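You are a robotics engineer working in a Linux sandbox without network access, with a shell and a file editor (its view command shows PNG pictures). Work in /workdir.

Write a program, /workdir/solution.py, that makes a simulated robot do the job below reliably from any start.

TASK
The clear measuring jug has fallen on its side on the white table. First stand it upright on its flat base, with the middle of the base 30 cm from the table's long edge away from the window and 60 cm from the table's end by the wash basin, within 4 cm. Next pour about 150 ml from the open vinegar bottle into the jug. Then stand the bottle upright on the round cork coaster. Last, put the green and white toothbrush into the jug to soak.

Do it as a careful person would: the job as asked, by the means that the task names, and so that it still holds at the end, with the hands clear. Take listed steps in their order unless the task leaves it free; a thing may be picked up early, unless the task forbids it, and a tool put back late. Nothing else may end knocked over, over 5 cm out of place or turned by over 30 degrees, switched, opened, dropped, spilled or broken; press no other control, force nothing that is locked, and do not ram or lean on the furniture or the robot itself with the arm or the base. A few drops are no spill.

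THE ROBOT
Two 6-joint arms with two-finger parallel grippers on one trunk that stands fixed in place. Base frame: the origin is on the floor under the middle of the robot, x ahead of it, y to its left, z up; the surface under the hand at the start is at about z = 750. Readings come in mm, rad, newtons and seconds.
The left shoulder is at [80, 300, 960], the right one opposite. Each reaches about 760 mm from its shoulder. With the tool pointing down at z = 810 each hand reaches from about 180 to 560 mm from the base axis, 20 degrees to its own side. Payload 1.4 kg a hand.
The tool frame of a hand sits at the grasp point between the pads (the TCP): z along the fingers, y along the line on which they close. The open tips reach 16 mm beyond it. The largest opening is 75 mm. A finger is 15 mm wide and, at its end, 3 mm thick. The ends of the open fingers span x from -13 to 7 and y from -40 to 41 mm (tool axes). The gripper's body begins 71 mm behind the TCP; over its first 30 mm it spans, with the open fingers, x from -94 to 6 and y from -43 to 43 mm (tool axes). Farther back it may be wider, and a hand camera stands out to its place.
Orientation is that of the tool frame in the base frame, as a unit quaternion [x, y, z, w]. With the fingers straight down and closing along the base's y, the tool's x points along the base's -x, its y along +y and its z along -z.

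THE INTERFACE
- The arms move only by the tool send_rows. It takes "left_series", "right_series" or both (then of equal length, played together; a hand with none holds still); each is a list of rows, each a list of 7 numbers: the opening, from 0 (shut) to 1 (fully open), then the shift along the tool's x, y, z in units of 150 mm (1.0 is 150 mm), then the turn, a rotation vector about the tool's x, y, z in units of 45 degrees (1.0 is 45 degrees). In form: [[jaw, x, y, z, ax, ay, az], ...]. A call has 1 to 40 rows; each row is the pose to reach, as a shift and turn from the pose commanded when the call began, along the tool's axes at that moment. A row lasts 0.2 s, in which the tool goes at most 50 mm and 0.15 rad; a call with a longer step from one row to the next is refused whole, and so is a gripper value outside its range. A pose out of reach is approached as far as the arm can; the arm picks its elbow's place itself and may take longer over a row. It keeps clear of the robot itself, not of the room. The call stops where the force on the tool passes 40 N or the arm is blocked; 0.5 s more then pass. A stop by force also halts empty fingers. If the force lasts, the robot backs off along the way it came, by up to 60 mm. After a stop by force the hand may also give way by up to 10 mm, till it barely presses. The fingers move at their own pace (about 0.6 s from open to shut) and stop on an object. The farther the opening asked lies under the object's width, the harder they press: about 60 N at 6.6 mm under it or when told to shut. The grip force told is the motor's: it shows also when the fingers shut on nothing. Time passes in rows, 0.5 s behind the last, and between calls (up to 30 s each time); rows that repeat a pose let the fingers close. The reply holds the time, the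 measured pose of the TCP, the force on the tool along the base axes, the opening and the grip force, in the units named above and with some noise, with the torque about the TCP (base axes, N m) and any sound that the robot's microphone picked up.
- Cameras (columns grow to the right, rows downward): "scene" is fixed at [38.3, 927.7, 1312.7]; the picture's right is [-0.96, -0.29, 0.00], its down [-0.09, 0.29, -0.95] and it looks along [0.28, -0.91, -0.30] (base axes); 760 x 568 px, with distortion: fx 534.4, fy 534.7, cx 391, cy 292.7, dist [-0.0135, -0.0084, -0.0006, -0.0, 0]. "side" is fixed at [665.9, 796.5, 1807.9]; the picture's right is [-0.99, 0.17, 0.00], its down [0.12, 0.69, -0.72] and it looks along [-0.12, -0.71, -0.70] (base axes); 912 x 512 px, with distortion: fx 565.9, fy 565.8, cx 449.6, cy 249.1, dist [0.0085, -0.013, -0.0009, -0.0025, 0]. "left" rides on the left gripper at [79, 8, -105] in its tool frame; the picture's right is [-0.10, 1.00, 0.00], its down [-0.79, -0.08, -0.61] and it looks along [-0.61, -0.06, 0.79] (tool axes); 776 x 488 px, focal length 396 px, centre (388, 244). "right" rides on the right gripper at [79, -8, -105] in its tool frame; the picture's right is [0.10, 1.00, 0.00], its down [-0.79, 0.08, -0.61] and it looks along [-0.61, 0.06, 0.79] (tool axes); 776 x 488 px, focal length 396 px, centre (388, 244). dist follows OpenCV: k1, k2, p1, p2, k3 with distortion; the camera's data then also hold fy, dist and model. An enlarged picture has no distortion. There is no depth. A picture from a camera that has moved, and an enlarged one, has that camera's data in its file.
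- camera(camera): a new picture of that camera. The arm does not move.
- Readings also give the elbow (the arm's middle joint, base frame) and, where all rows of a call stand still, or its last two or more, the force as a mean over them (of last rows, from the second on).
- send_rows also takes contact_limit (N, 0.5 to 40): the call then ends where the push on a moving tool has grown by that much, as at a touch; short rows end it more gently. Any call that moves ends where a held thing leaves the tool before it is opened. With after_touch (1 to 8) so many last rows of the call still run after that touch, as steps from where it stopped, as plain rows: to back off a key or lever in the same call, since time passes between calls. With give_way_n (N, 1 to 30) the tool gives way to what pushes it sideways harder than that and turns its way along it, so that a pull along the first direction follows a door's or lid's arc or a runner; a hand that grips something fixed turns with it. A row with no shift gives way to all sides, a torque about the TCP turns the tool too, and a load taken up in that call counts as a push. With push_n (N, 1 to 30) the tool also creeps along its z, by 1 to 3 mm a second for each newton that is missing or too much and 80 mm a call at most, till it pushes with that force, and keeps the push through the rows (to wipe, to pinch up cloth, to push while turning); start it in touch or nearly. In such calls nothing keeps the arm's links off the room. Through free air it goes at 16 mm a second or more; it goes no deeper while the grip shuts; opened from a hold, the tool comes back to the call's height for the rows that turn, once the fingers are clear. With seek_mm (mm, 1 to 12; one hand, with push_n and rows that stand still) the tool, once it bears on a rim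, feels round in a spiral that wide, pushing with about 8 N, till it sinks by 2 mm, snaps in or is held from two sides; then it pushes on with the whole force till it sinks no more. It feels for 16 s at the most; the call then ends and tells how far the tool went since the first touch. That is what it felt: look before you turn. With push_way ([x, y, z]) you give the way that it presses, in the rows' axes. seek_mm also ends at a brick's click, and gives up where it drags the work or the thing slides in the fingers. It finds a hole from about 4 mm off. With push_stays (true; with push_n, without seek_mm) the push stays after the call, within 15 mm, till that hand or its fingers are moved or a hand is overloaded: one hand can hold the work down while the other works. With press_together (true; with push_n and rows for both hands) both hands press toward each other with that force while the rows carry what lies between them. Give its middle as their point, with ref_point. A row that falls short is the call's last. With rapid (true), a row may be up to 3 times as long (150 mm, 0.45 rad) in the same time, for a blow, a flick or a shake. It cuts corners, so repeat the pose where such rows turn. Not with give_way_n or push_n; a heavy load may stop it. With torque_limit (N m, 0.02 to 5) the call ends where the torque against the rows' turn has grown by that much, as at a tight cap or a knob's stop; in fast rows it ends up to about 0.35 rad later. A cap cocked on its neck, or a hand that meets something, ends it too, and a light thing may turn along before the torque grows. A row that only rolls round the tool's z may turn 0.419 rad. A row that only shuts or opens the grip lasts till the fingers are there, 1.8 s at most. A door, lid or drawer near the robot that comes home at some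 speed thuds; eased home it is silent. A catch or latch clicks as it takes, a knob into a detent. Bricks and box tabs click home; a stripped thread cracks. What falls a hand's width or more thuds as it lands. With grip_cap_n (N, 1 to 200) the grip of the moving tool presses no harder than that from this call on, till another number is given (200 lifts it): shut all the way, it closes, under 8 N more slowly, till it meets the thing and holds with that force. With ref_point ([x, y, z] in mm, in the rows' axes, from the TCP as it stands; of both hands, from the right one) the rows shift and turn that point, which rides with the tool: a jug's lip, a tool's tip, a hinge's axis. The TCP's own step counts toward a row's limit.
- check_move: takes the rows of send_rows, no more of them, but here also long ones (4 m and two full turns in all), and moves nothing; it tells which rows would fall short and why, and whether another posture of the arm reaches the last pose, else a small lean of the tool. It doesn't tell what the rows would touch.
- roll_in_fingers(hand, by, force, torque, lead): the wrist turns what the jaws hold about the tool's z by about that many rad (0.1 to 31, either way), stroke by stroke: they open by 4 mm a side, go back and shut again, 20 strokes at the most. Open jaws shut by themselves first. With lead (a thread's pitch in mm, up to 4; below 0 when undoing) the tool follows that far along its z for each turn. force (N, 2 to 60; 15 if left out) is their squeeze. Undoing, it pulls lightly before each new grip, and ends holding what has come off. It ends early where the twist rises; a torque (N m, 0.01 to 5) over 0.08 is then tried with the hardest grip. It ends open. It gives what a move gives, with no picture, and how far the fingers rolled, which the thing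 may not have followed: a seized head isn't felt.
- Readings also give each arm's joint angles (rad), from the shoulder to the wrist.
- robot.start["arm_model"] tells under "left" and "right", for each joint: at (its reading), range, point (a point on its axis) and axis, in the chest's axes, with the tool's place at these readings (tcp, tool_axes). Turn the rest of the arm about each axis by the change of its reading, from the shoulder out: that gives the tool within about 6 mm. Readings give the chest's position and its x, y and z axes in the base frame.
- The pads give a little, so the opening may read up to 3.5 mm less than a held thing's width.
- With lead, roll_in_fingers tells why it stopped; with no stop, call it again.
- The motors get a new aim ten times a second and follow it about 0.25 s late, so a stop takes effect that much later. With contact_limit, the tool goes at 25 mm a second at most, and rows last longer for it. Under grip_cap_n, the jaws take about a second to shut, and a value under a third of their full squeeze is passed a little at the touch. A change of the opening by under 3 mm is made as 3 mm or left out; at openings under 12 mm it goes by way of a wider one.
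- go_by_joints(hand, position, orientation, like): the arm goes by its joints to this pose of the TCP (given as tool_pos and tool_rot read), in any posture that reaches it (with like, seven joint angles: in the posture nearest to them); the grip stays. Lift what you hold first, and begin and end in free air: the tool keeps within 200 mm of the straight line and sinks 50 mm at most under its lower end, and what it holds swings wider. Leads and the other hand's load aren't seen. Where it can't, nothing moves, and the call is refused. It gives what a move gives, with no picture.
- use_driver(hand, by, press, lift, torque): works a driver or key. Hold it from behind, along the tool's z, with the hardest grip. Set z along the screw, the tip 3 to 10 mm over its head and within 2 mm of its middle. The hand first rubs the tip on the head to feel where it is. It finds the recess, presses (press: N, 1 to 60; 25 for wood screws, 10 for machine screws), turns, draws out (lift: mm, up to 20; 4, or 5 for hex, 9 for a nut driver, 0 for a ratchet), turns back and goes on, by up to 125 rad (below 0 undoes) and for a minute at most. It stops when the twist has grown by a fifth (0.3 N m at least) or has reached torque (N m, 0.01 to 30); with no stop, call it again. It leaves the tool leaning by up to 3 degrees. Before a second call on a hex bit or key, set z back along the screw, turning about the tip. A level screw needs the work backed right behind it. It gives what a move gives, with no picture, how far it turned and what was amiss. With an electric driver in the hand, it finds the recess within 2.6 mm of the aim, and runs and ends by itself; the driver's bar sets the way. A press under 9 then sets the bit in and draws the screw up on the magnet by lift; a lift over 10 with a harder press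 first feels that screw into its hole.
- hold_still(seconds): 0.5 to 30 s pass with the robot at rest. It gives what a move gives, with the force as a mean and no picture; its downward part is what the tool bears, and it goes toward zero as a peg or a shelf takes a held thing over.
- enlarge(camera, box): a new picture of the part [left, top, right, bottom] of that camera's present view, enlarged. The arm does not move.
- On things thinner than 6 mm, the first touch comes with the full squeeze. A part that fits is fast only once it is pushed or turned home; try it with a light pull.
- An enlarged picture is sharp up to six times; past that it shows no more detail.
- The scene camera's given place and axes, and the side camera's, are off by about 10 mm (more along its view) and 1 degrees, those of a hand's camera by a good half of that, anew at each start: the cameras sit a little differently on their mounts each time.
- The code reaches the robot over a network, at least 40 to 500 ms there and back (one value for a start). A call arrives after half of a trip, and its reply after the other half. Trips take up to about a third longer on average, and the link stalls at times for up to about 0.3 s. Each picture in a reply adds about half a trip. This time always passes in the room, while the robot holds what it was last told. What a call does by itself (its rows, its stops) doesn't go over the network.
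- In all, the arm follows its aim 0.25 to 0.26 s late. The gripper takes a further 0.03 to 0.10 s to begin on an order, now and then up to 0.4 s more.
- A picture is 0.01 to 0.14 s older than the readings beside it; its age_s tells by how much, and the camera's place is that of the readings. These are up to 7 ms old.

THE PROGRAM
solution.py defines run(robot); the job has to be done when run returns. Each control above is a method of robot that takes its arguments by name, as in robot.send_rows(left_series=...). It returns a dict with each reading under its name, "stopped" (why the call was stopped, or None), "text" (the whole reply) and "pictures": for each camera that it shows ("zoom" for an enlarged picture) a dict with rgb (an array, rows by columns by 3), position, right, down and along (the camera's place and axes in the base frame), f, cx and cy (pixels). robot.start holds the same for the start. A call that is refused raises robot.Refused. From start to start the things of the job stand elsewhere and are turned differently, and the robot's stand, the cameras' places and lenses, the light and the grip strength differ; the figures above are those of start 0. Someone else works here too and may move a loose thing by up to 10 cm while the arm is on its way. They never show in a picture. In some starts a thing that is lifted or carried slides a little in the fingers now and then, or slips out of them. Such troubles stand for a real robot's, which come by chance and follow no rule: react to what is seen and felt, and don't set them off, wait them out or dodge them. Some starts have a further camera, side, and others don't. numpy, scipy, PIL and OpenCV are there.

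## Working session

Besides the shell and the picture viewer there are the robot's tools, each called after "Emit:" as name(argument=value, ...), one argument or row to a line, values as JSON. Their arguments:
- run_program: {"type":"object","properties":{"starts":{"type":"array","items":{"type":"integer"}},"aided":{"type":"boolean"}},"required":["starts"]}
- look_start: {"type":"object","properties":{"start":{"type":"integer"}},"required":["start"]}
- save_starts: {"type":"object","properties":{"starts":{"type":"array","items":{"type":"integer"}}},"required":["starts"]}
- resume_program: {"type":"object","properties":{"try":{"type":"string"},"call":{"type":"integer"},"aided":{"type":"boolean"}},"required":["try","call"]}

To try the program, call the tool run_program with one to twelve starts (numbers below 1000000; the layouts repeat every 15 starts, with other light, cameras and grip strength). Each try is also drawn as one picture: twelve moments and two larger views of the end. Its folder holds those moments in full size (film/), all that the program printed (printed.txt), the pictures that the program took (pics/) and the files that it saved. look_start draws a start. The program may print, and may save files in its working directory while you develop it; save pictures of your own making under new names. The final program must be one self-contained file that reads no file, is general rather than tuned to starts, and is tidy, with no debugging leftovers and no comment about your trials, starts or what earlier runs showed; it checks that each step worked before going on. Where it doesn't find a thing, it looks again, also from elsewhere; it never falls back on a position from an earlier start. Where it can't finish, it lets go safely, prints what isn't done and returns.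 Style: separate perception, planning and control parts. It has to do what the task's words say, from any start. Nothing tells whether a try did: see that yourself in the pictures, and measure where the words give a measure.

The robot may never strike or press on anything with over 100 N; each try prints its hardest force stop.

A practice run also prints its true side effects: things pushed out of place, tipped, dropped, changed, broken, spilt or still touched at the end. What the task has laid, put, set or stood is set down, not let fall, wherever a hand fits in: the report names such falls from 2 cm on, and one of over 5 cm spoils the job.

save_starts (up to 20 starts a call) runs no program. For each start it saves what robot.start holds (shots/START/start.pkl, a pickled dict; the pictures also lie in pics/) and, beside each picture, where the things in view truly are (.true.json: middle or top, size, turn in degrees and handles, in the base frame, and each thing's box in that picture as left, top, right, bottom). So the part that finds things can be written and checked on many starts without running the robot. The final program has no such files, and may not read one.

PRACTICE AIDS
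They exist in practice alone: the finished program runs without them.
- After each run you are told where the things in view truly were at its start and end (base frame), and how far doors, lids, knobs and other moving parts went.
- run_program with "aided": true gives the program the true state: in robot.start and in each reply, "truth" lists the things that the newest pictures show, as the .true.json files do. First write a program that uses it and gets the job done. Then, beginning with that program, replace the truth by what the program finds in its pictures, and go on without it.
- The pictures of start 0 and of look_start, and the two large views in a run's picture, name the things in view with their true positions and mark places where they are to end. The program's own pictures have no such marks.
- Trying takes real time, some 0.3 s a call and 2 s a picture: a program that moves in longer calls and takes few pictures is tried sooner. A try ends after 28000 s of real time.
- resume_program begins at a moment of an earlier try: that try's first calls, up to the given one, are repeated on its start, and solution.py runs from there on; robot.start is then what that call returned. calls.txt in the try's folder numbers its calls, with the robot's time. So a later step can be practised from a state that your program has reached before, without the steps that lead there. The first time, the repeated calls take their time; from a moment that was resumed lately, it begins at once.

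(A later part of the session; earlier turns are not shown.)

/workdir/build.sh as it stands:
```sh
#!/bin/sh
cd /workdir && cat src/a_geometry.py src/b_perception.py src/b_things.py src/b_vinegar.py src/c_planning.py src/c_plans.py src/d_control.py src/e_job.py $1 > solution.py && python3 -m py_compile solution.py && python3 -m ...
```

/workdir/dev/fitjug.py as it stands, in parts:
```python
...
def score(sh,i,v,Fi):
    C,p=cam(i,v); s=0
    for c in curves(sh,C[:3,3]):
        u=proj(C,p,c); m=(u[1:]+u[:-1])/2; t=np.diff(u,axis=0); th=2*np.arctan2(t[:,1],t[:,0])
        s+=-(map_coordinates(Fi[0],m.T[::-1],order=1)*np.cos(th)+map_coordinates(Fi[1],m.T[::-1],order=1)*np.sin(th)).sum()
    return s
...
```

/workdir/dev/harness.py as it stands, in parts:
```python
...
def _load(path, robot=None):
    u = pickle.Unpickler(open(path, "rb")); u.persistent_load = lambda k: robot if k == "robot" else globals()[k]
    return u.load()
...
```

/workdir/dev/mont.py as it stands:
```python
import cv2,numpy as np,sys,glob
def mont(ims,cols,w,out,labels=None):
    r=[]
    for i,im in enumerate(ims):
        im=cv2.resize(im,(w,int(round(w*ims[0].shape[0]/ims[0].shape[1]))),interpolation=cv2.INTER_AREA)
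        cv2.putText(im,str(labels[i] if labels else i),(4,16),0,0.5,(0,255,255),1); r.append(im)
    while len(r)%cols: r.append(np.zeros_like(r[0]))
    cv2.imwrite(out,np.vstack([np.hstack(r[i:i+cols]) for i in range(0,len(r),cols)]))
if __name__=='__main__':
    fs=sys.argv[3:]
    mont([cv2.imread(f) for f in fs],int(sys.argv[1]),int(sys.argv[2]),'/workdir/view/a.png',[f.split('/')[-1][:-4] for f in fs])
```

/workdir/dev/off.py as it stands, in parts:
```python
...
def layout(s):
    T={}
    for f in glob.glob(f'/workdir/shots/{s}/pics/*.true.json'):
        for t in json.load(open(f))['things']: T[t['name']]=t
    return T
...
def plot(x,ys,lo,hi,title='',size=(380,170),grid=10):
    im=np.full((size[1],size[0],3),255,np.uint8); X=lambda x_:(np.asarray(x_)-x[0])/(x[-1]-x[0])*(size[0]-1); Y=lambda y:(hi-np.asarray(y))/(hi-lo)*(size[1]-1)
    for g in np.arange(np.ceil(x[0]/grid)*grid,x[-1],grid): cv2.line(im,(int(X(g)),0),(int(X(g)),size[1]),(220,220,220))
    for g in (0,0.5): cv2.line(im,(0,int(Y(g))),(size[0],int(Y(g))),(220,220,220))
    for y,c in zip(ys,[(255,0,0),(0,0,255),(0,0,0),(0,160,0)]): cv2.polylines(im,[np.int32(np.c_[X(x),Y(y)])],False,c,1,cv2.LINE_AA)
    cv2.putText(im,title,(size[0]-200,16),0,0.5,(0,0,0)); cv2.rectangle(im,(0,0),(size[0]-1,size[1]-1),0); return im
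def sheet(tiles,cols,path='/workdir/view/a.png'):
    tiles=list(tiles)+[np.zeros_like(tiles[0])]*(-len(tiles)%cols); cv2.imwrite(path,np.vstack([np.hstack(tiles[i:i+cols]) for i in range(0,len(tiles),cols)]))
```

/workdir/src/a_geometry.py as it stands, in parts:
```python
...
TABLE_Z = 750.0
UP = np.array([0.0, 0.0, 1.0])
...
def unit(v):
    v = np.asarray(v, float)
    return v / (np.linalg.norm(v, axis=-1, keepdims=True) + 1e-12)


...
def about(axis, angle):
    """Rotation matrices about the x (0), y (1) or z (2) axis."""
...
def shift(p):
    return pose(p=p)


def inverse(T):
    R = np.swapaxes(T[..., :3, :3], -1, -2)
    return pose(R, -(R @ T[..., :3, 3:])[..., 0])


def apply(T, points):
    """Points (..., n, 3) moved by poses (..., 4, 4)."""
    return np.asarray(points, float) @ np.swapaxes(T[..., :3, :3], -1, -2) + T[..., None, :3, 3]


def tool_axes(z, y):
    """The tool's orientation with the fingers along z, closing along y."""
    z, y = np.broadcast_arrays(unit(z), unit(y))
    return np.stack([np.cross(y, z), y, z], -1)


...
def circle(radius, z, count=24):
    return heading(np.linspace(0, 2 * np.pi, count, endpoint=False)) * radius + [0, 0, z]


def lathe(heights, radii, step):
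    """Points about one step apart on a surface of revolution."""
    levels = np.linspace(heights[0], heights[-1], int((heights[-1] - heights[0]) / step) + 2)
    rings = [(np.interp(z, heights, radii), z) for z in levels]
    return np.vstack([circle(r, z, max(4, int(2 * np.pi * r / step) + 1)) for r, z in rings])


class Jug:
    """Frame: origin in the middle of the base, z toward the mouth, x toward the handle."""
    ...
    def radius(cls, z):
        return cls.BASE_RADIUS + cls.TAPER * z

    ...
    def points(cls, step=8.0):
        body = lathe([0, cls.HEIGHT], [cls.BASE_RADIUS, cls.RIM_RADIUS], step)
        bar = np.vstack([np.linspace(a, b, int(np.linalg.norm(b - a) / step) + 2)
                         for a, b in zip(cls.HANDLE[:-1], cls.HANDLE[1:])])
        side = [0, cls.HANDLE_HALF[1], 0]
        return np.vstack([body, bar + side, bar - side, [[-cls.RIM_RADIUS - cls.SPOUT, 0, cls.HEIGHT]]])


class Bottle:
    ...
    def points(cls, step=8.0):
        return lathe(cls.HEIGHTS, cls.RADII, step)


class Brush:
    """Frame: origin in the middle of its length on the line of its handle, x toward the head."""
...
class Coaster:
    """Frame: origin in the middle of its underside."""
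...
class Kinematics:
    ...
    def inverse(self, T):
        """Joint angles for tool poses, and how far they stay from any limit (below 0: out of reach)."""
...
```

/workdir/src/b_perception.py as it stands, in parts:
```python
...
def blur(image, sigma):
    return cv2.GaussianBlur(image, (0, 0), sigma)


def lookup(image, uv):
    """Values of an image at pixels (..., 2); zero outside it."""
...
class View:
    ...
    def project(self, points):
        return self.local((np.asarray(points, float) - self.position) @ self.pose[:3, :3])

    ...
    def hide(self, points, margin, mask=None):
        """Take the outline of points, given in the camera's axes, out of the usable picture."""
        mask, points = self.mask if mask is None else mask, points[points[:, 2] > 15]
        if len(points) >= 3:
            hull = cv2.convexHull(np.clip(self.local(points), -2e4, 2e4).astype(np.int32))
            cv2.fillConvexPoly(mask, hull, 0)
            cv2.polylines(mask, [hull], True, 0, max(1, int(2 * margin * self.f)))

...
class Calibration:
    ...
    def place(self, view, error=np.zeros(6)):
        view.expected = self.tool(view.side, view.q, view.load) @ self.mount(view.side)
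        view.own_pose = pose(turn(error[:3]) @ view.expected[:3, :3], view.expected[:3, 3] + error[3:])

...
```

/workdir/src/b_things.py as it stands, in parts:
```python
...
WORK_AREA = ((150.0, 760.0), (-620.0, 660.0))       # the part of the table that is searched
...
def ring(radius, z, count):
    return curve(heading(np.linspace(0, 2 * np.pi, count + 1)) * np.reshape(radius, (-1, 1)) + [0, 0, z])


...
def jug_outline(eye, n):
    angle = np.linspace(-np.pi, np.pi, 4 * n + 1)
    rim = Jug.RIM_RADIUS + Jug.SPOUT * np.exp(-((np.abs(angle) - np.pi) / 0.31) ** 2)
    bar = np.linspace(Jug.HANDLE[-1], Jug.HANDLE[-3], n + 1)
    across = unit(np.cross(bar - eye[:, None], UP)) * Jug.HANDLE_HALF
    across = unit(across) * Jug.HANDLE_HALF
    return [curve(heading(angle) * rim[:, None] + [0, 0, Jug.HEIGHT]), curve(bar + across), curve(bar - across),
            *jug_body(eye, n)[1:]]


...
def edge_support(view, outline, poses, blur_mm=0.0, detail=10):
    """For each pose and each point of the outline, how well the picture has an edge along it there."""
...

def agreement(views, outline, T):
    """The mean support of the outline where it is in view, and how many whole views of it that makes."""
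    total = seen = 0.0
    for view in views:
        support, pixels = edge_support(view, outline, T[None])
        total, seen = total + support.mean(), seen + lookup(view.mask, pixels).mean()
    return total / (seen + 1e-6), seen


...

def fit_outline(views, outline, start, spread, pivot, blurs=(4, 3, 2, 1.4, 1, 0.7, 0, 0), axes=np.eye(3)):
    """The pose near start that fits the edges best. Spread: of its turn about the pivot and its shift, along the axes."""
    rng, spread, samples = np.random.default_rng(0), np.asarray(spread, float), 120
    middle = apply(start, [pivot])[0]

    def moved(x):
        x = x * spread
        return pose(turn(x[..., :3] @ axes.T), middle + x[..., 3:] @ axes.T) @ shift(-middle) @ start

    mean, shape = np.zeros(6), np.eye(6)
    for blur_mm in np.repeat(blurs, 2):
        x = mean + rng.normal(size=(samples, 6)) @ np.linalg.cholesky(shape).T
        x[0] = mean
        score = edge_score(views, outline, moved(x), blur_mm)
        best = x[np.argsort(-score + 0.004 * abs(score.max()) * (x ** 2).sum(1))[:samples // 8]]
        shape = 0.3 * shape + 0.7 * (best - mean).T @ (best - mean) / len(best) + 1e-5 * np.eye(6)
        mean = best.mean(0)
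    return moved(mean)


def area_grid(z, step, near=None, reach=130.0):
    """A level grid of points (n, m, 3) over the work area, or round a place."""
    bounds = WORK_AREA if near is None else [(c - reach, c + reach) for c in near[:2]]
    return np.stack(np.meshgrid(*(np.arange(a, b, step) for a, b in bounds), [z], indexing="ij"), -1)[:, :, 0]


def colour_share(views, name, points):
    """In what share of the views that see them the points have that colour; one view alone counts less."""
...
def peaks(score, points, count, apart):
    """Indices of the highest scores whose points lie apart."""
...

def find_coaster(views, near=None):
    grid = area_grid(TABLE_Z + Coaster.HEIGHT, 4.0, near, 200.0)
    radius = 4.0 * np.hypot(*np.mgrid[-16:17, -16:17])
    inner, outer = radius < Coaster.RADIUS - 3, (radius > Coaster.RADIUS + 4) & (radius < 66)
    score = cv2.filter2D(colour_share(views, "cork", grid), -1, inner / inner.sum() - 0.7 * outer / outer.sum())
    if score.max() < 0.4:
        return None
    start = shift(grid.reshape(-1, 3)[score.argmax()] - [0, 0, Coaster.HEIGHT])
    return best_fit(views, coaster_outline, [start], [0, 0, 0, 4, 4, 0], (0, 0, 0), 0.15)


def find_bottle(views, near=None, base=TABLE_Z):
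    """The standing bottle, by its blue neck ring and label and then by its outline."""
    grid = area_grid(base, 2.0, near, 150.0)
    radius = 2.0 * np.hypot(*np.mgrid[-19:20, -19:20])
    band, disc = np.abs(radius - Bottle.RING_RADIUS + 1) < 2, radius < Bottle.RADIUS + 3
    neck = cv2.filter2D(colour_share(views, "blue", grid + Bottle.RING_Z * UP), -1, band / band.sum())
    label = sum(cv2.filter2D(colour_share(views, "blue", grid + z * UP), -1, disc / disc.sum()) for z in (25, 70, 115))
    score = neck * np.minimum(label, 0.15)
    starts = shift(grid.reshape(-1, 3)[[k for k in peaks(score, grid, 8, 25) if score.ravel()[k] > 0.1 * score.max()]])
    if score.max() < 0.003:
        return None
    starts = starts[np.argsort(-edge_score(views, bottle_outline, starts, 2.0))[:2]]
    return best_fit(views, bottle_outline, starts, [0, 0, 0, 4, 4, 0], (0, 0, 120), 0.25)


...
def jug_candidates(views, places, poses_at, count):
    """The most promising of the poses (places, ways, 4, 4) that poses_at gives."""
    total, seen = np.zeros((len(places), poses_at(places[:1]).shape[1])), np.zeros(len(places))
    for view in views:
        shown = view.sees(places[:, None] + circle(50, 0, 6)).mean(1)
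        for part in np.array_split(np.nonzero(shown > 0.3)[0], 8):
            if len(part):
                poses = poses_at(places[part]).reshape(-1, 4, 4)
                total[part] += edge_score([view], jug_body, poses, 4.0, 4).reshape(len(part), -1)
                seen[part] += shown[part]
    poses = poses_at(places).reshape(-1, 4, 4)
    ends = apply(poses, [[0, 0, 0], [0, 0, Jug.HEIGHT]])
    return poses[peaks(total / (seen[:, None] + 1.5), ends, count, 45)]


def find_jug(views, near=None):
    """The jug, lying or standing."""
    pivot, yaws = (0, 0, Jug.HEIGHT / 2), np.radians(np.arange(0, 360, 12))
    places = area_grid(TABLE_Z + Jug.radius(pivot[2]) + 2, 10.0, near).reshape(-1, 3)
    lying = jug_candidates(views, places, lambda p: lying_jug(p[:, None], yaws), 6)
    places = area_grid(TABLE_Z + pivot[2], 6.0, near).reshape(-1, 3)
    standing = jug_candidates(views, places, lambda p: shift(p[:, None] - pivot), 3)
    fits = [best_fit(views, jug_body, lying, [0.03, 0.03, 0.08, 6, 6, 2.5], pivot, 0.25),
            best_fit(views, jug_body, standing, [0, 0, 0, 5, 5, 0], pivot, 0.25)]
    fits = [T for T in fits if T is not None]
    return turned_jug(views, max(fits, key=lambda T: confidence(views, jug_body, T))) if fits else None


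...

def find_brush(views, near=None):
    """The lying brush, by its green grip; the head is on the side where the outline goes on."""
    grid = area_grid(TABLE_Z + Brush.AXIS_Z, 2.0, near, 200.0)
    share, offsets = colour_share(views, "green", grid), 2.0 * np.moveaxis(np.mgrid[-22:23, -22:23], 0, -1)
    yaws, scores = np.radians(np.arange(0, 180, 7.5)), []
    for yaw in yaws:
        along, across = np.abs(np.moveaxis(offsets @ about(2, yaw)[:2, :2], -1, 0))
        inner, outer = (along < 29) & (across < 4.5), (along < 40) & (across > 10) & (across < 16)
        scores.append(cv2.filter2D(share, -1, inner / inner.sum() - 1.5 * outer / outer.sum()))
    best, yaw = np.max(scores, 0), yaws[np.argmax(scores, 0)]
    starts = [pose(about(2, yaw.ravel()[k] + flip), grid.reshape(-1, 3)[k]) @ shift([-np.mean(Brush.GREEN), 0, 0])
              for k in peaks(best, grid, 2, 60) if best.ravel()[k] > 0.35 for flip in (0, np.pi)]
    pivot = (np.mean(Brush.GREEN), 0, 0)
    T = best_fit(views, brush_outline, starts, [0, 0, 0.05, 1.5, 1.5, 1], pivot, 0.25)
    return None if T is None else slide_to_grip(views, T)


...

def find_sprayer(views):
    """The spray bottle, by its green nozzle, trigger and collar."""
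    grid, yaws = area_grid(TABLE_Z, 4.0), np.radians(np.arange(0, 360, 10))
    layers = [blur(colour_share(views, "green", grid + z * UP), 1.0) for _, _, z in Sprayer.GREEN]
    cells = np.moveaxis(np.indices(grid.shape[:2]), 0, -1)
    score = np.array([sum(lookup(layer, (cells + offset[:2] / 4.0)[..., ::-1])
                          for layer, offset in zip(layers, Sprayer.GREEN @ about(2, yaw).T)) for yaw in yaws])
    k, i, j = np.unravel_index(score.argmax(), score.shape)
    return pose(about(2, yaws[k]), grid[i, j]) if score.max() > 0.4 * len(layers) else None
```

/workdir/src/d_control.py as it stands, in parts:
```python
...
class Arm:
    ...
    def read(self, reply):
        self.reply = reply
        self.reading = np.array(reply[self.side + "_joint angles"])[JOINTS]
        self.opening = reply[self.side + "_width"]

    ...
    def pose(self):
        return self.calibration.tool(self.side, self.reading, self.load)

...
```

```bash
cd /workdir && cat > dev/lay.py <<'E'
exec(open('/workdir/dev/off.py').read())
for s in range(15):
    T=layout(s); tx,ty,_=T['white table']['top']
    f=lambda n:"%4.0f %4.0f"%tuple(T[n]['centre'][:2]) if n in T else '   -    -'
    print("%2d goal %4.0f %4.0f"%(s,tx-220,ty+140),'| jug',f('measuring jug'),'%4.0f'%T['measuring jug']['yaw'],'| bot',f('vinegar bottle'),'| coa',f('coaster'),'| br',f('old toothbrush'),'%4.0f'%T['old toothbrush']['yaw'],'| spr',f('spray bottle'),'| lid',f('lid'))
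print(list(T))
E
python3 dev/lay.py; python3 dev/mont.py 3 600 runs/014_start11/pics/1{21,22}_*.png runs/014_start11/pics/19{3,6,7}_*.png 2>&1 | tail -1; ls runs/014_start11/pics | head -80
```

```text
 0 goal  500   50 | jug  423 -133  -81 | bot  300  162 | coa  383  290 | br  299 -124   55 | spr  435 -370 | lid  250  270
 1 goal  550    0 | jug  466 -180  -88 | bot  405  126 | coa  455  314 | br  394 -237  -99 | spr  600 -420 | lid  414  220
 2 goal  500   50 | jug  423 -133  -81 | bot  527  193 | coa  482  493 | br  288 -209  -63 | spr  515 -317 | lid  330  323
 3 goal  450   50 | jug  375 -128  -82 | bot  310  162 | coa  460  278 | br  382 -175    6 | spr  465 -321 | lid  280  319
 4 goal  500  100 | jug  423  -83  -81 | bot  446  303 | coa  535  468 | br  269 -183   80 | spr  515 -246 | lid  330  394
 5 goal  550    0 | jug  473 -183  -81 | bot  382  142 | coa  441  279 | br  364 -400  114 | spr  485 -420 | lid  299  220
 6 goal  450   50 | jug  371 -126  -90 | bot  376  342 | coa  494  325 | br  317 -120  142 | spr  465 -321 | lid  280  319
 7 goal  550 -100 | jug  473 -283  -81 | bot  345   30 | coa  471  245 | br  299 -281   60 | spr  492 -520 | lid  306  120
 8 goal  500  -50 | jug  411 -191  -98 | bot  337  113 | coa  455  444 | br  397 -234  -11 | spr  515 -380 | lid  330  260
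 9 goal  550  100 | jug  473  -83  -81 | bot  464  246 | coa  350  503 | br  310  -90   97 | spr  478 -320 | lid  292  320
10 goal  500  100 | jug  423  -83  -81 | bot  384  249 | coa  254  475 | br  266  -56   43 | spr  410 -320 | lid  225  320
11 goal  550  100 | jug  473  -83  -81 | bot  609  269 | coa  554  427 | br  428 -261  -98 | spr  646 -320 | lid  461  320
12 goal  500    0 | jug  423 -183  -81 | bot  547  166 | coa  541  314 | br  263 -388   79 | spr  549 -420 | lid  364  220
13 goal  550    0 | jug  471 -181  -89 | bot  345  112 | coa  389  331 | br  417 -303  -28 | spr  527 -420 | lid  342  220
14 goal  500   50 | jug  423 -133  -81 | bot  467  200 | coa  432  462 | br  304    5 -125 | spr  515 -235 | lid  330  404
['measuring jug', 'white table', 'vinegar bottle', 'coaster', 'old toothbrush', 'spray bottle', 'spray bottle trigger', 'lid', 'dry dropping', 'blue cold water paddle', 'bar of soap', 'red hot water paddle', 'drip tray grille', 'drip tray', 'dispenser plug']
AttributeError: 'NoneType' object has no attribute 'shape'
118_left.json
118_left.png
127_left.json
127_left.png
134_left.json
134_left.png
143_left.json
143_left.png
148_right.json
148_right.png
149_zoom.json
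149_zoom.png
157_right.json
157_right.png
158_zoom.json
158_zoom.png
162_right.json
162_right.png
164_zoom.json
164_zoom.png
168_right.json
168_right.png
169_zoom.json
169_zoom.png
173_right.json
173_right.png
174_zoom.json
174_zoom.png
179_right.json
179_right.png
180_zoom.json
180_zoom.png
184_right.json
184_right.png
185_zoom.json
185_zoom.png
189_right.json
189_right.png
191_zoom.json
191_zoom.png
195_right.json
195_right.png
196_zoom.json
196_zoom.png
200_right.json
200_right.png
201_zoom.json
201_zoom.png
206_right.json
206_right.png
207_zoom.json
207_zoom.png
211_right.json
211_right.png
212_zoom.json
212_zoom.png
216_right.json
216_right.png
217_zoom.json
217_zoom.png
222_right.json
222_right.png
223_zoom.json
223_zoom.png
227_right.json
227_right.png
228_zoom.json
228_zoom.png
231_right.json
231_right.png
232_zoom.json
232_zoom.png
```

```bash
cd /workdir && python3 dev/mont.py 3 520 runs/014_start11/pics/{118_left,134_left,148_right,149_zoom,217_zoom,232_zoom}.png; cat runs/014_start11/calls.txt | sed -n 90,130p | cut -c1-150
```

```text
90 210.7 s camera
91 215.1 s send_rows
92 216.4 s hold_still
93 216.6 s camera
94 220.7 s send_rows
95 230.9 s send_rows
96 232.6 s send_rows
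97 234.1 s send_rows
98 235.7 s send_rows
99 237.2 s send_rows
100 238.4 s hold_still
101 238.7 s camera
102 241.2 s send_rows
103 242.8 s send_rows
104 244.3 s send_rows
105 245.9 s send_rows
106 247.2 s hold_still
107 247.4 s camera
108 250.6 s send_rows
109 252.2 s send_rows
110 253.7 s send_rows
111 255.3 s send_rows
112 257.5 s send_rows
113 261.8 s send_rows
114 263.1 s hold_still
115 263.3 s camera
116 270.3 s send_rows
117 274.6 s send_rows
118 275.9 s hold_still
119 276.1 s camera
120 278.2 s enlarge
121 285.4 s send_rows
122 287.5 s send_rows
123 289.7 s send_rows
124 293.9 s send_rows
125 296.2 s hold_still
126 297.4 s hold_still
127 297.6 s camera
128 298.0 s enlarge
129 301.4 s send_rows
130 303.6 s hold_still
```

View /workdir/view/a.png

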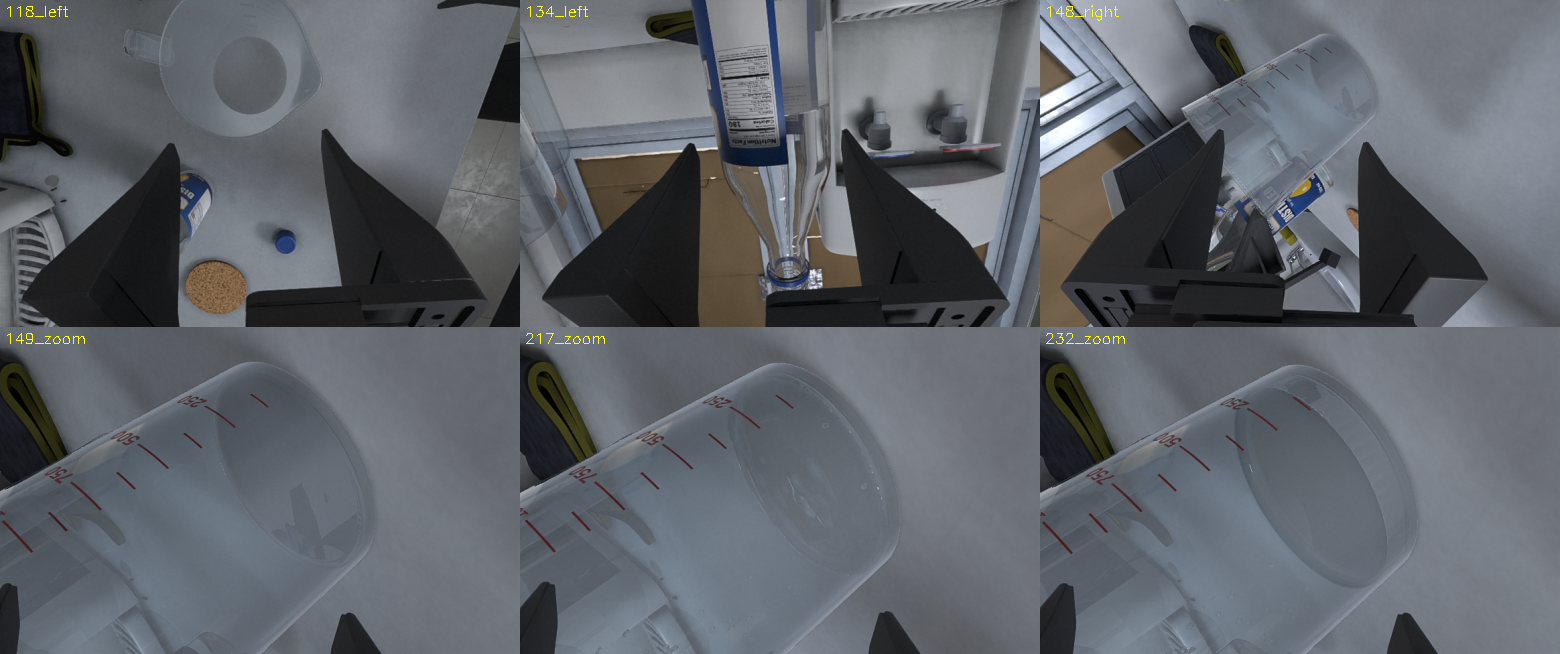

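```bash
cd /workdir && cp -r src dev/src_bak2 && python3 - <<'E'
import re
p='src/b_things.py'; s=open(p).read()
def rep(a,b,n=1):
    global s
    assert s.count(a)>=1,a
    s=s.replace(a,b) if n==0 else s.replace(a,b,n)
rep('''    across = unit(np.cross(bar - eye[:, None], UP)) * Jug.HANDLE_HALF
    across = unit(across) * Jug.HANDLE_HALF
''','''    across = unit(np.cross(bar - eye[:, None], UP) * Jug.HANDLE_HALF) * Jug.HANDLE_HALF
''')
a=s.index('def agreement('); b=s.index('def fit_outline(')
s=s[:a]+'''def evidence(views, outline, T):
    """For each point of the outline: its support summed over the views, and how many of them see it."""
    total = seen = 0.0
    for view in views:
        support, pixels = edge_support(view, outline, T[None])
        total, seen = total + support[0], seen + lookup(view.mask, pixels)[0]
    return total, seen


def agreement(views, outline, T):
    """The mean support of the outline where it is in view, and how many whole views of it that makes."""
    total, seen = evidence(views, outline, T)
    return total.mean() / (seen.mean() + 1e-6), seen.mean()


def confidence(views, outline, T):
    """High only if every line of the outline is supported, and in several views."""
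    cuts = np.cumsum([points.shape[-2] for points, _ in outline(np.ones((1, 3)), 10)])[:-1]
    total, seen = (np.array([part.mean() for part in np.split(values, cuts)]) for values in evidence(views, outline, T))
    return np.exp(np.log(np.maximum(total / (seen + 1), 0.02)).mean())


'''+s[b:]
rep('''blurs=(4, 3, 2, 1.4, 1, 0.7, 0, 0), axes=np.eye(3)):
    """The pose near start that fits the edges best. Spread: of its turn about the pivot and its shift, along the axes."""''',
'''blurs=(4, 3, 2, 1.4, 1, 0.7, 0, 0), axes=np.eye(3), trust=0.004):
    """The pose near start that fits the edges best.

    Spread is that of its turn about the pivot and of its shift, along the axes; trust is the start's weight.
    """''')
rep("-score + 0.004 * abs(score.max())","-score + trust * abs(score.max())")
rep('''def area_grid(z, step, near=None, reach=130.0):
    """A level grid of points (n, m, 3) over the work area, or round a place."""
    bounds = WORK_AREA if near is None else [(c - reach, c + reach) for c in near[:2]]
    return np.stack(np.meshgrid(*(np.arange(a, b, step) for a, b in bounds), [z], indexing="ij"), -1)[:, :, 0]
''','''def area_grid(z, step, area):
    """A level grid of points (n, m, 3) over an area, given by its bounds in x and in y."""
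    return np.stack(np.meshgrid(*(np.arange(a, b, step) for a, b in area), [z], indexing="ij"), -1)[:, :, 0]
''')
rep("def find_coaster(views, near=None):\n    grid = area_grid(TABLE_Z + Coaster.HEIGHT, 4.0, near, 200.0)","def find_coaster(views, area):\n    grid = area_grid(TABLE_Z + Coaster.HEIGHT, 4.0, area)")
rep("def find_bottle(views, near=None, base=TABLE_Z):","def find_bottle(views, area):")
rep("grid = area_grid(base, 2.0, near, 150.0)","grid = area_grid(TABLE_Z + Coaster.HEIGHT / 2, 2.0, area)")
rep('''    starts = shift(grid.reshape(-1, 3)[[k for k in peaks(score, grid, 8, 25) if score.ravel()[k] > 0.1 * score.max()]])
    if score.max() < 0.003:
        return None
''','''    if score.max() < 0.003:
        return None
    starts = shift(grid.reshape(-1, 3)[[k for k in peaks(score, grid, 8, 25) if score.ravel()[k] > 0.1 * score.max()]])
''')
rep("starts, [0, 0, 0, 4, 4, 0], (0, 0, 120), 0.25)","starts, [0, 0, 0, 4, 4, 2], (0, 0, 120), 0.25)")
rep("np.array_split(np.nonzero(shown > 0.3)[0], 8)","np.array_split(np.nonzero(shown > 0.3)[0], 24)")
rep('''    poses = poses_at(places).reshape(-1, 4, 4)
    ends = apply(poses, [[0, 0, 0], [0, 0, Jug.HEIGHT]])
    return poses[peaks(total / (seen[:, None] + 1.5), ends, count, 45)]
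''','''    score = total / (seen[:, None] + 1.5)
    best = np.argsort(-score.max(1))[:600]
    poses = poses_at(places[best]).reshape(-1, 4, 4)
    return poses[peaks(score[best], apply(poses, [[0, 0, 0], [0, 0, Jug.HEIGHT]]), count, 45)]
''')
rep("def find_jug(views, near=None):","def find_jug(views, area):")
rep("10.0, near)","10.0, area)"); rep("6.0, near)","6.0, area)")
rep("def find_brush(views, near=None):","def find_brush(views, area):"); rep("2.0, near, 200.0)","2.0, area)")
rep('''def find_sprayer(views):''','''def find_dipped_brush(views, jug):
    """The brush where it stands on the jug's floor and leans on the rim, by its green grip."""
    feet = np.vstack([circle(radius, Jug.FLOOR + 4, count) for radius, count in ((18, 12), (32, 24), (43, 36))])
    along = unit(feet[:, None] - circle(Jug.RIM_RADIUS - 8, Jug.HEIGHT, 72))
    x = np.linspace(*Brush.GREEN, 8)[:, None] - Brush.HALF
    share = colour_share(views, "green", apply(jug, feet[:, None, None] + x * along[..., None, :])).mean(-1)
    i, j = np.unravel_index(share.argmax(), share.shape)
    if share[i, j] < 0.52:
        return None
    R = tool_axes(along[i, j], np.cross(along[i, j], [1, 0, 0])) @ about(1, -np.pi / 2)
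    return jug @ pose(R, feet[i]) @ shift([-Brush.HALF, 0, 0])


def find_sprayer(views, area):''')
rep("area_grid(TABLE_Z, 4.0)","area_grid(TABLE_Z, 4.0, area)")
open(p,'w').write(s)
E
cat > src/b_vinegar.py <<'E'
class Gauge:
    """Reads how much vinegar the jug holds, from enlarged pictures of a camera that stands still beside it."""
    HEIGHTS = np.arange(-1, 45, 0.25)
    RINGS = [ring(Jug.radius(h) - Jug.WALL, h, 72) for h in HEIGHTS]
    DRIFT = 20                                # pixels by which the resting arm may creep

    def __init__(self, view, jug):
        self.jug = fit_outline([view.whole, view], jug_body, jug, [0, 0, 0, 3, 3, 1.5], (0, 0, 0), (2, 1.4, 1, 0.7, 0, 0))
        self.support = agreement([view], jug_body, self.jug)[0]
        self.centre, self.first, self.before = view.centre, self.detail(view), self.profile(view)
        self.floor = self.HEIGHTS[(self.before - 0.03 * (self.HEIGHTS - 2) ** 2).argmax()]

    @staticmethod
    def detail(view):
        return np.tanh((blur(view.grey, 1.2) - blur(view.grey, 4.0)) / 0.04) * view.mask

    def profile(self, view):
        """How well the picture shows a ring round the inner wall at each height."""
        return edge_support(view, lambda eye, n: self.RINGS, self.jug[None])[0].reshape(len(self.RINGS), -1).mean(1)

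    def read(self, view):
        """The amount in ml; 0 while the level has not risen, None if the jug has gone from its place."""
        inner = np.s_[self.DRIFT:-self.DRIFT]
        match = cv2.matchTemplate(self.detail(view), self.first[inner, inner], cv2.TM_CCORR)
        view.centre = self.centre + np.array(np.unravel_index(match.argmax(), match.shape))[::-1] - self.DRIFT
        if agreement([view], jug_body, self.jug)[0] < 0.4 * self.support:
            return None
        profile = self.profile(view)
        rise = np.where(self.HEIGHTS > self.floor + 1, profile - self.before, 0)
        if rise.max() < 0.15:
            return 0.0
        top = np.maximum(rise - 0.6 * rise.max(), 0) * (np.abs(self.HEIGHTS - self.HEIGHTS[rise.argmax()]) < 3)
        depth = top @ self.HEIGHTS / top.sum() - self.floor
        return np.pi * (Jug.radius(Jug.FLOOR + depth / 2) - Jug.WALL) ** 2 * depth / 1000


E
cat > dev/l3.py <<'E'
exec(open('/workdir/dev/off.py').read())
exec(open('/workdir/dev/harness.py').read())
R='runs/014_start11/views/'; fs=sorted(os.listdir(R))
V=[(f,*_load(R+f)) for f in fs if f>='0119']
Z=[v[1] for v in V if v[1].whole is not None]; ref=Z[0]; jug=V[0][2]['jug']
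t=time.time(); G=Gauge(ref,jug); print(G.floor,G.support,time.time()-t); tiles=[]
for v in Z[1:]:
    v.whole=ref.whole; c=v.centre.copy(); t=time.time(); ml=G.read(v); print(ml,v.centre-ref.centre,c-ref.centre,v.f-ref.f,round(agreement([v],jug_body,G.jug)[0],2),round(time.time()-t,2))
    tiles.append(plot(G.HEIGHTS,[G.profile(v),G.before,G.profile(v)-G.before],-.3,.9,'%s'%ml))
sheet(tiles[-8:],4)
E
python3 dev/l3.py
```

```text
2.0 0.6699855333243365 0.3102097511291504
0.0 [6. 5.] [10.9  4.6] -4.199999999999932 0.65 0.13
0.0 [7. 6.] [13.2  4.6] -4.199999999999932 0.62 0.08
12.39201802888591 [10.  3.] [16.7  2.3] -4.199999999999932 0.61 0.07
14.308846089282275 [9. 3.] [16.7  2.3] -4.199999999999932 0.59 0.07
15.070543315472806 [8. 3.] [16.7  2.3] -4.199999999999932 0.58 0.07
16.7537030621765 [9. 2.] [18.6  2.3] 0.0 0.56 0.07
17.86162677265515 [ 6. -1.] [16.3  0. ] 0.0 0.56 0.07
17.986870601249336 [ 8. -4.] [19.5 -2.7] 2.800000000000068 0.57 0.06
18.876065000621047 [10.  1.] [21.9  1.9] 2.800000000000068 0.56 0.06
18.57677423065084 [9. 1.] [21.9  1.9] 2.800000000000068 0.56 0.07
20.388147358332667 [9. 1.] [21.9  1.9] 2.800000000000068 0.56 0.07
31.741149450809328 [14. -3.] [26.7 -2.3] 0.20000000000004547 0.5 0.08
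69.60404162381525 [13. -3.] [26.7 -2.3] 0.20000000000004547 0.45 0.09
107.08885659214468 [11. -1.] [24.4  0. ] 0.20000000000004547 0.46 0.09
117.94059097229801 [10. -1.] [24.4  0. ] 0.20000000000004547 0.42 0.09
```

View /workdir/view/a.png

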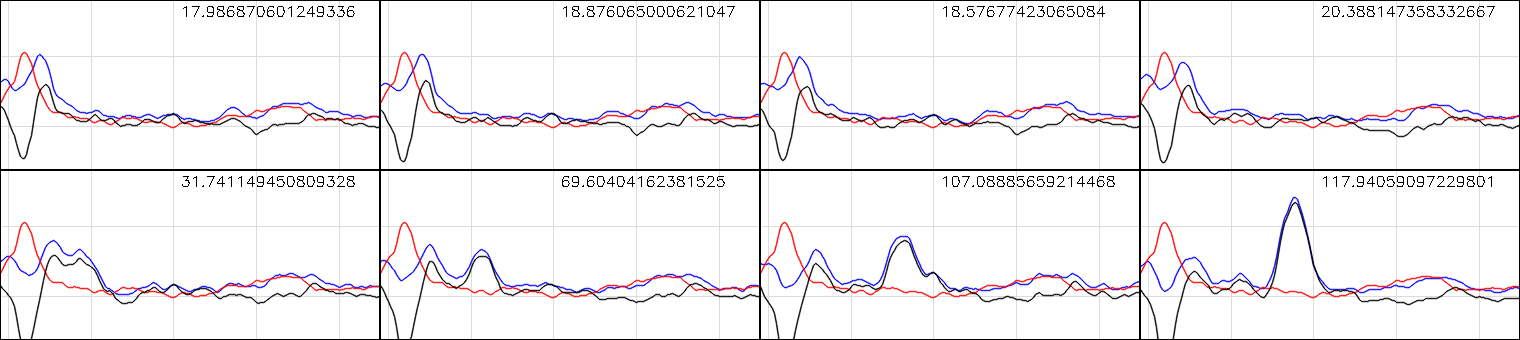

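```bash
cd /workdir && cat > dev/l4.py <<'E'
exec(open('/workdir/dev/off.py').read())
exec(open('/workdir/dev/harness.py').read())
R='runs/014_start11/views/'; fs=sorted(os.listdir(R))
V=[(f,*_load(R+f)) for f in fs if f>='0119']
Z=[v[1] for v in V if v[1].whole is not None]; ref=Z[0]; jug=V[0][2]['jug']
G=Gauge(ref,jug); tiles=[]
for v in (Z[8],Z[-1]):
    print(v.whole.q-ref.whole.q)
    v.whole=ref.whole; G.read(v); d=v.centre-ref.centre
    b=cv2.warpAffine(G.detail(v),np.float32([[1,0,-d[0]],[0,1,-d[1]]]),G.first.shape[::-1])
    tiles.append(np.uint8(np.dstack([G.first,b,b])*127+128))
sheet(tiles,2)
E
python3 dev/l4.py
```

```text
[ 0.    0.01  0.01 -0.    0.   -0.  ]
[ 0.01  0.01  0.01 -0.01  0.   -0.  ]
```

View /workdir/view/a.png

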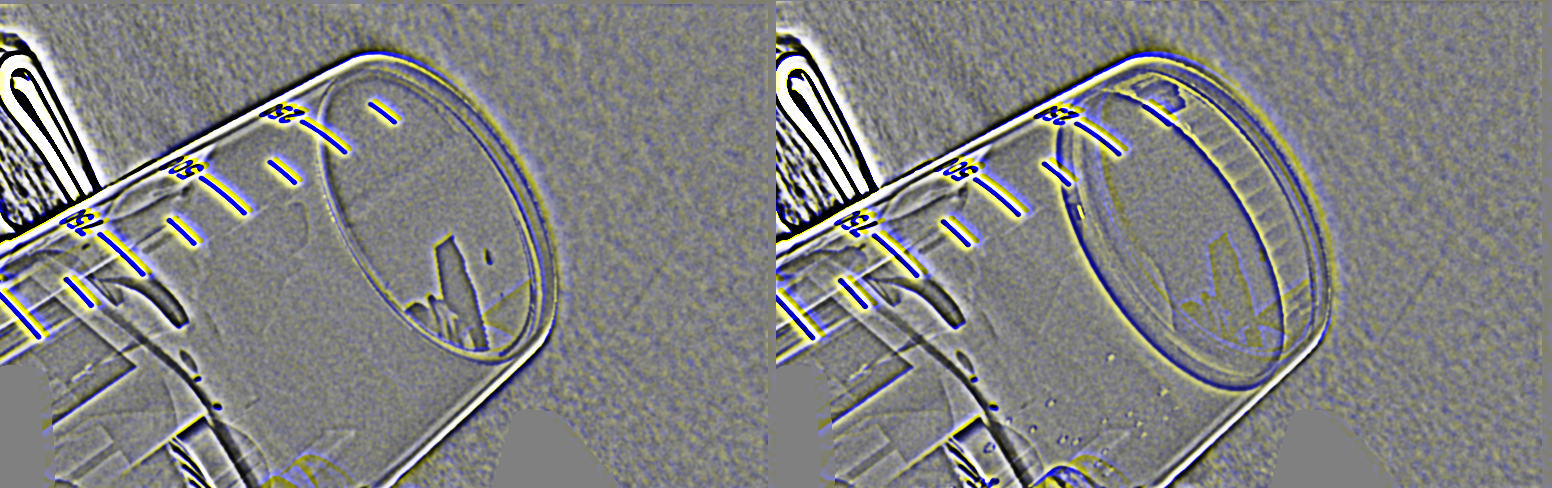

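```bash
cd /workdir && python3 - <<'E'
p='src/b_vinegar.py'; s=open(p).read()
s=s.replace('''        self.centre, self.first, self.before = view.centre, self.detail(view), self.profile(view)
''','''        beside = np.ones_like(view.mask)
        view.hide(apply(inverse(view.pose) @ self.jug, lathe([0, 60], [54, 58], 10)), 0.0, beside)
        self.centre, self.first, self.before = view.centre, self.detail(view) * (1 - beside), self.profile(view)
''')
open(p,'w').write(s)
E
python3 dev/l3.py
```

```text
2.0 0.6699855333243365 0.3904843330383301
0.0 [5. 6.] [10.9  4.6] -4.199999999999932 0.64 0.12
0.0 [5. 7.] [13.2  4.6] -4.199999999999932 0.63 0.1
0.0 [6. 5.] [16.7  2.3] -4.199999999999932 0.62 0.09
0.0 [5. 5.] [16.7  2.3] -4.199999999999932 0.64 0.1
0.0 [3. 6.] [16.7  2.3] -4.199999999999932 0.61 0.1
0.0 [4. 5.] [18.6  2.3] 0.0 0.6 0.1
0.0 [1. 3.] [16.3  0. ] 0.0 0.63 0.14
0.0 [ 3. -1.] [19.5 -2.7] 2.800000000000068 0.63 0.16
0.0 [5. 4.] [21.9  1.9] 2.800000000000068 0.59 0.1
0.0 [4. 4.] [21.9  1.9] 2.800000000000068 0.61 0.1
0.0 [3. 4.] [21.9  1.9] 2.800000000000068 0.58 0.11
30.243700416695848 [7. 1.] [26.7 -2.3] 0.20000000000004547 0.57 0.1
50.461493888231395 [7. 1.] [26.7 -2.3] 0.20000000000004547 0.52 0.1
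82.30914715018326 [4. 4.] [24.4  0. ] 0.20000000000004547 0.52 0.1
96.27911884924603 [3. 4.] [24.4  0. ] 0.20000000000004547 0.52 0.11
```

View /workdir/view/a.png

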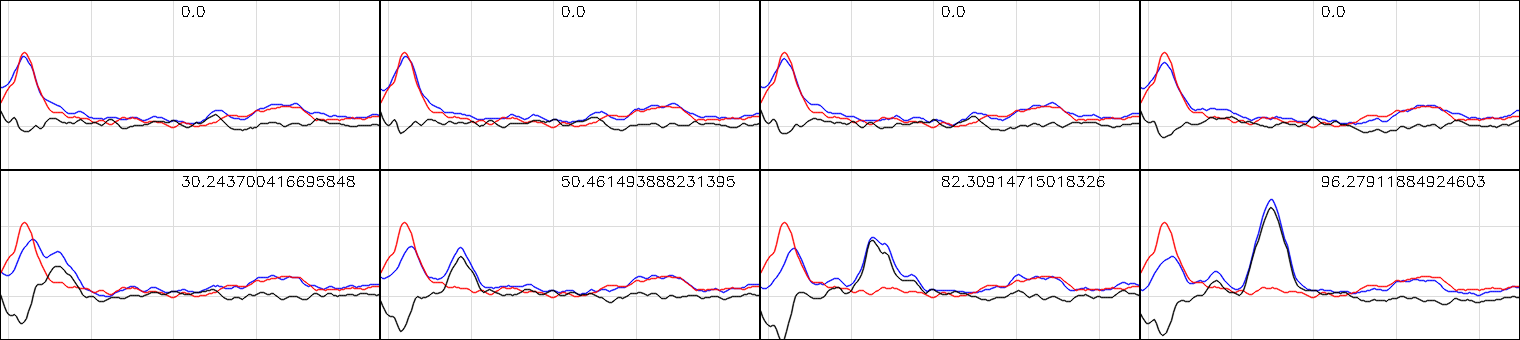

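```bash
cd /workdir && cat > dev/l4.py <<'E'
exec(open('/workdir/dev/off.py').read())
exec(open('/workdir/dev/harness.py').read())
R='runs/014_start11/views/'; fs=sorted(os.listdir(R))
V=[(f,*_load(R+f)) for f in fs if f>='0119']
Z=[v[1] for v in V if v[1].whole is not None]; ref=Z[0]; jug=V[0][2]['jug']
G=Gauge(ref,jug); tiles=[]; print(apply(inverse(G.jug),[ref.position]))
for v in (Z[0],Z[-1]):
    v.whole=ref.whole; G.read(v)
    im=cv2.resize(cv2.convertScaleAbs(v.rgb[...,::-1],alpha=2.5,beta=-150),None,fx=2.4,fy=2.4,interpolation=cv2.INTER_CUBIC)
    for h,r,col in ((2,48.3,(0,255,0)),(14.8,49.2,(0,0,255)),(18.4,51.3,(255,0,0)),(34,52.4,(255,0,255))):
        for p in v.project(apply(G.jug,circle(r,h,60))): cv2.circle(im,tuple(np.int32(((p+.5)*2.4).round())),1,col,-1)
    tiles.append(im[80:1000,600:1400])
sheet(tiles,2)
E
python3 dev/l4.py
```

```text
[[-188.55 -169.56  150.75]]
```

View /workdir/view/a.png

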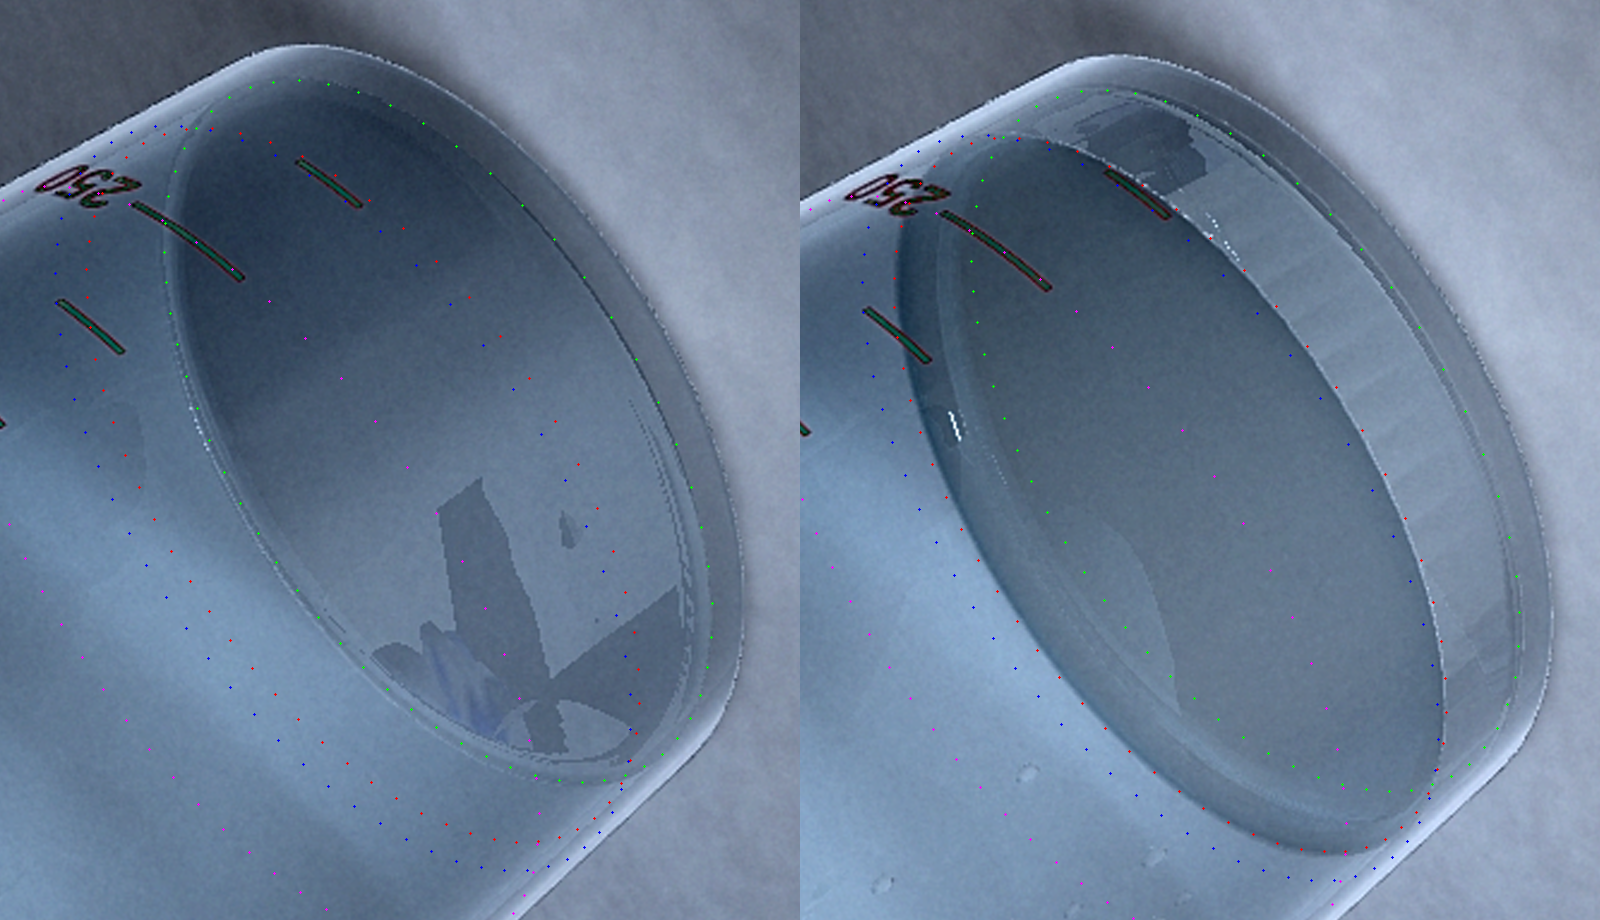

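```bash
cd /workdir && cat > dev/v1.py <<'E'
exec(open('/workdir/dev/off.py').read())
g=np.stack(np.meshgrid(np.arange(-32,32,.5),np.arange(-32,32,1.),np.arange(5,233,1.),indexing='ij'),-1).reshape(-1,3)
r=np.interp(g[:,2],[0,130,143,180,200,233],[30.7,30.7,28.7,15.7,12,10.5])
g=g[np.hypot(g[:,0],g[:,1])<r]; dv=.5e-3; print('total',len(g)*dv,[ (h,round((g[:,2]<h).sum()*dv)) for h in (105,110,130,150,170)])
cap=lambda t:(((g-[10.5,0,233])@about(1,np.radians(t))[2])<0).sum()*dv
for t in range(60,101,2): print(t,round(cap(t)),round(cap(t-.5)-cap(t+.5),1),end=' | ')
E
python3 dev/v1.py
```

```text
total 492.047 [(105, 296), (110, 311), (130, 370), (150, 424), (170, 457)]
60 485 0.3 | 62 484 0.4 | 64 483 0.4 | 66 482 1.1 | 68 478 2.4 | 70 472 3.6 | 72 464 5.0 | 74 452 6.9 | 76 435 9.6 | 78 413 13.7 | 80 379 20.1 | 82 335 23.8 | 84 285 25.6 | 86 233 26.1 | 88 181 25.8 | 90 133 24.2 | 92 84 21.9 | 94 44 17.5 | 96 17 9.0 | 98 5 3.7 | 100 1 1.1 | 
```

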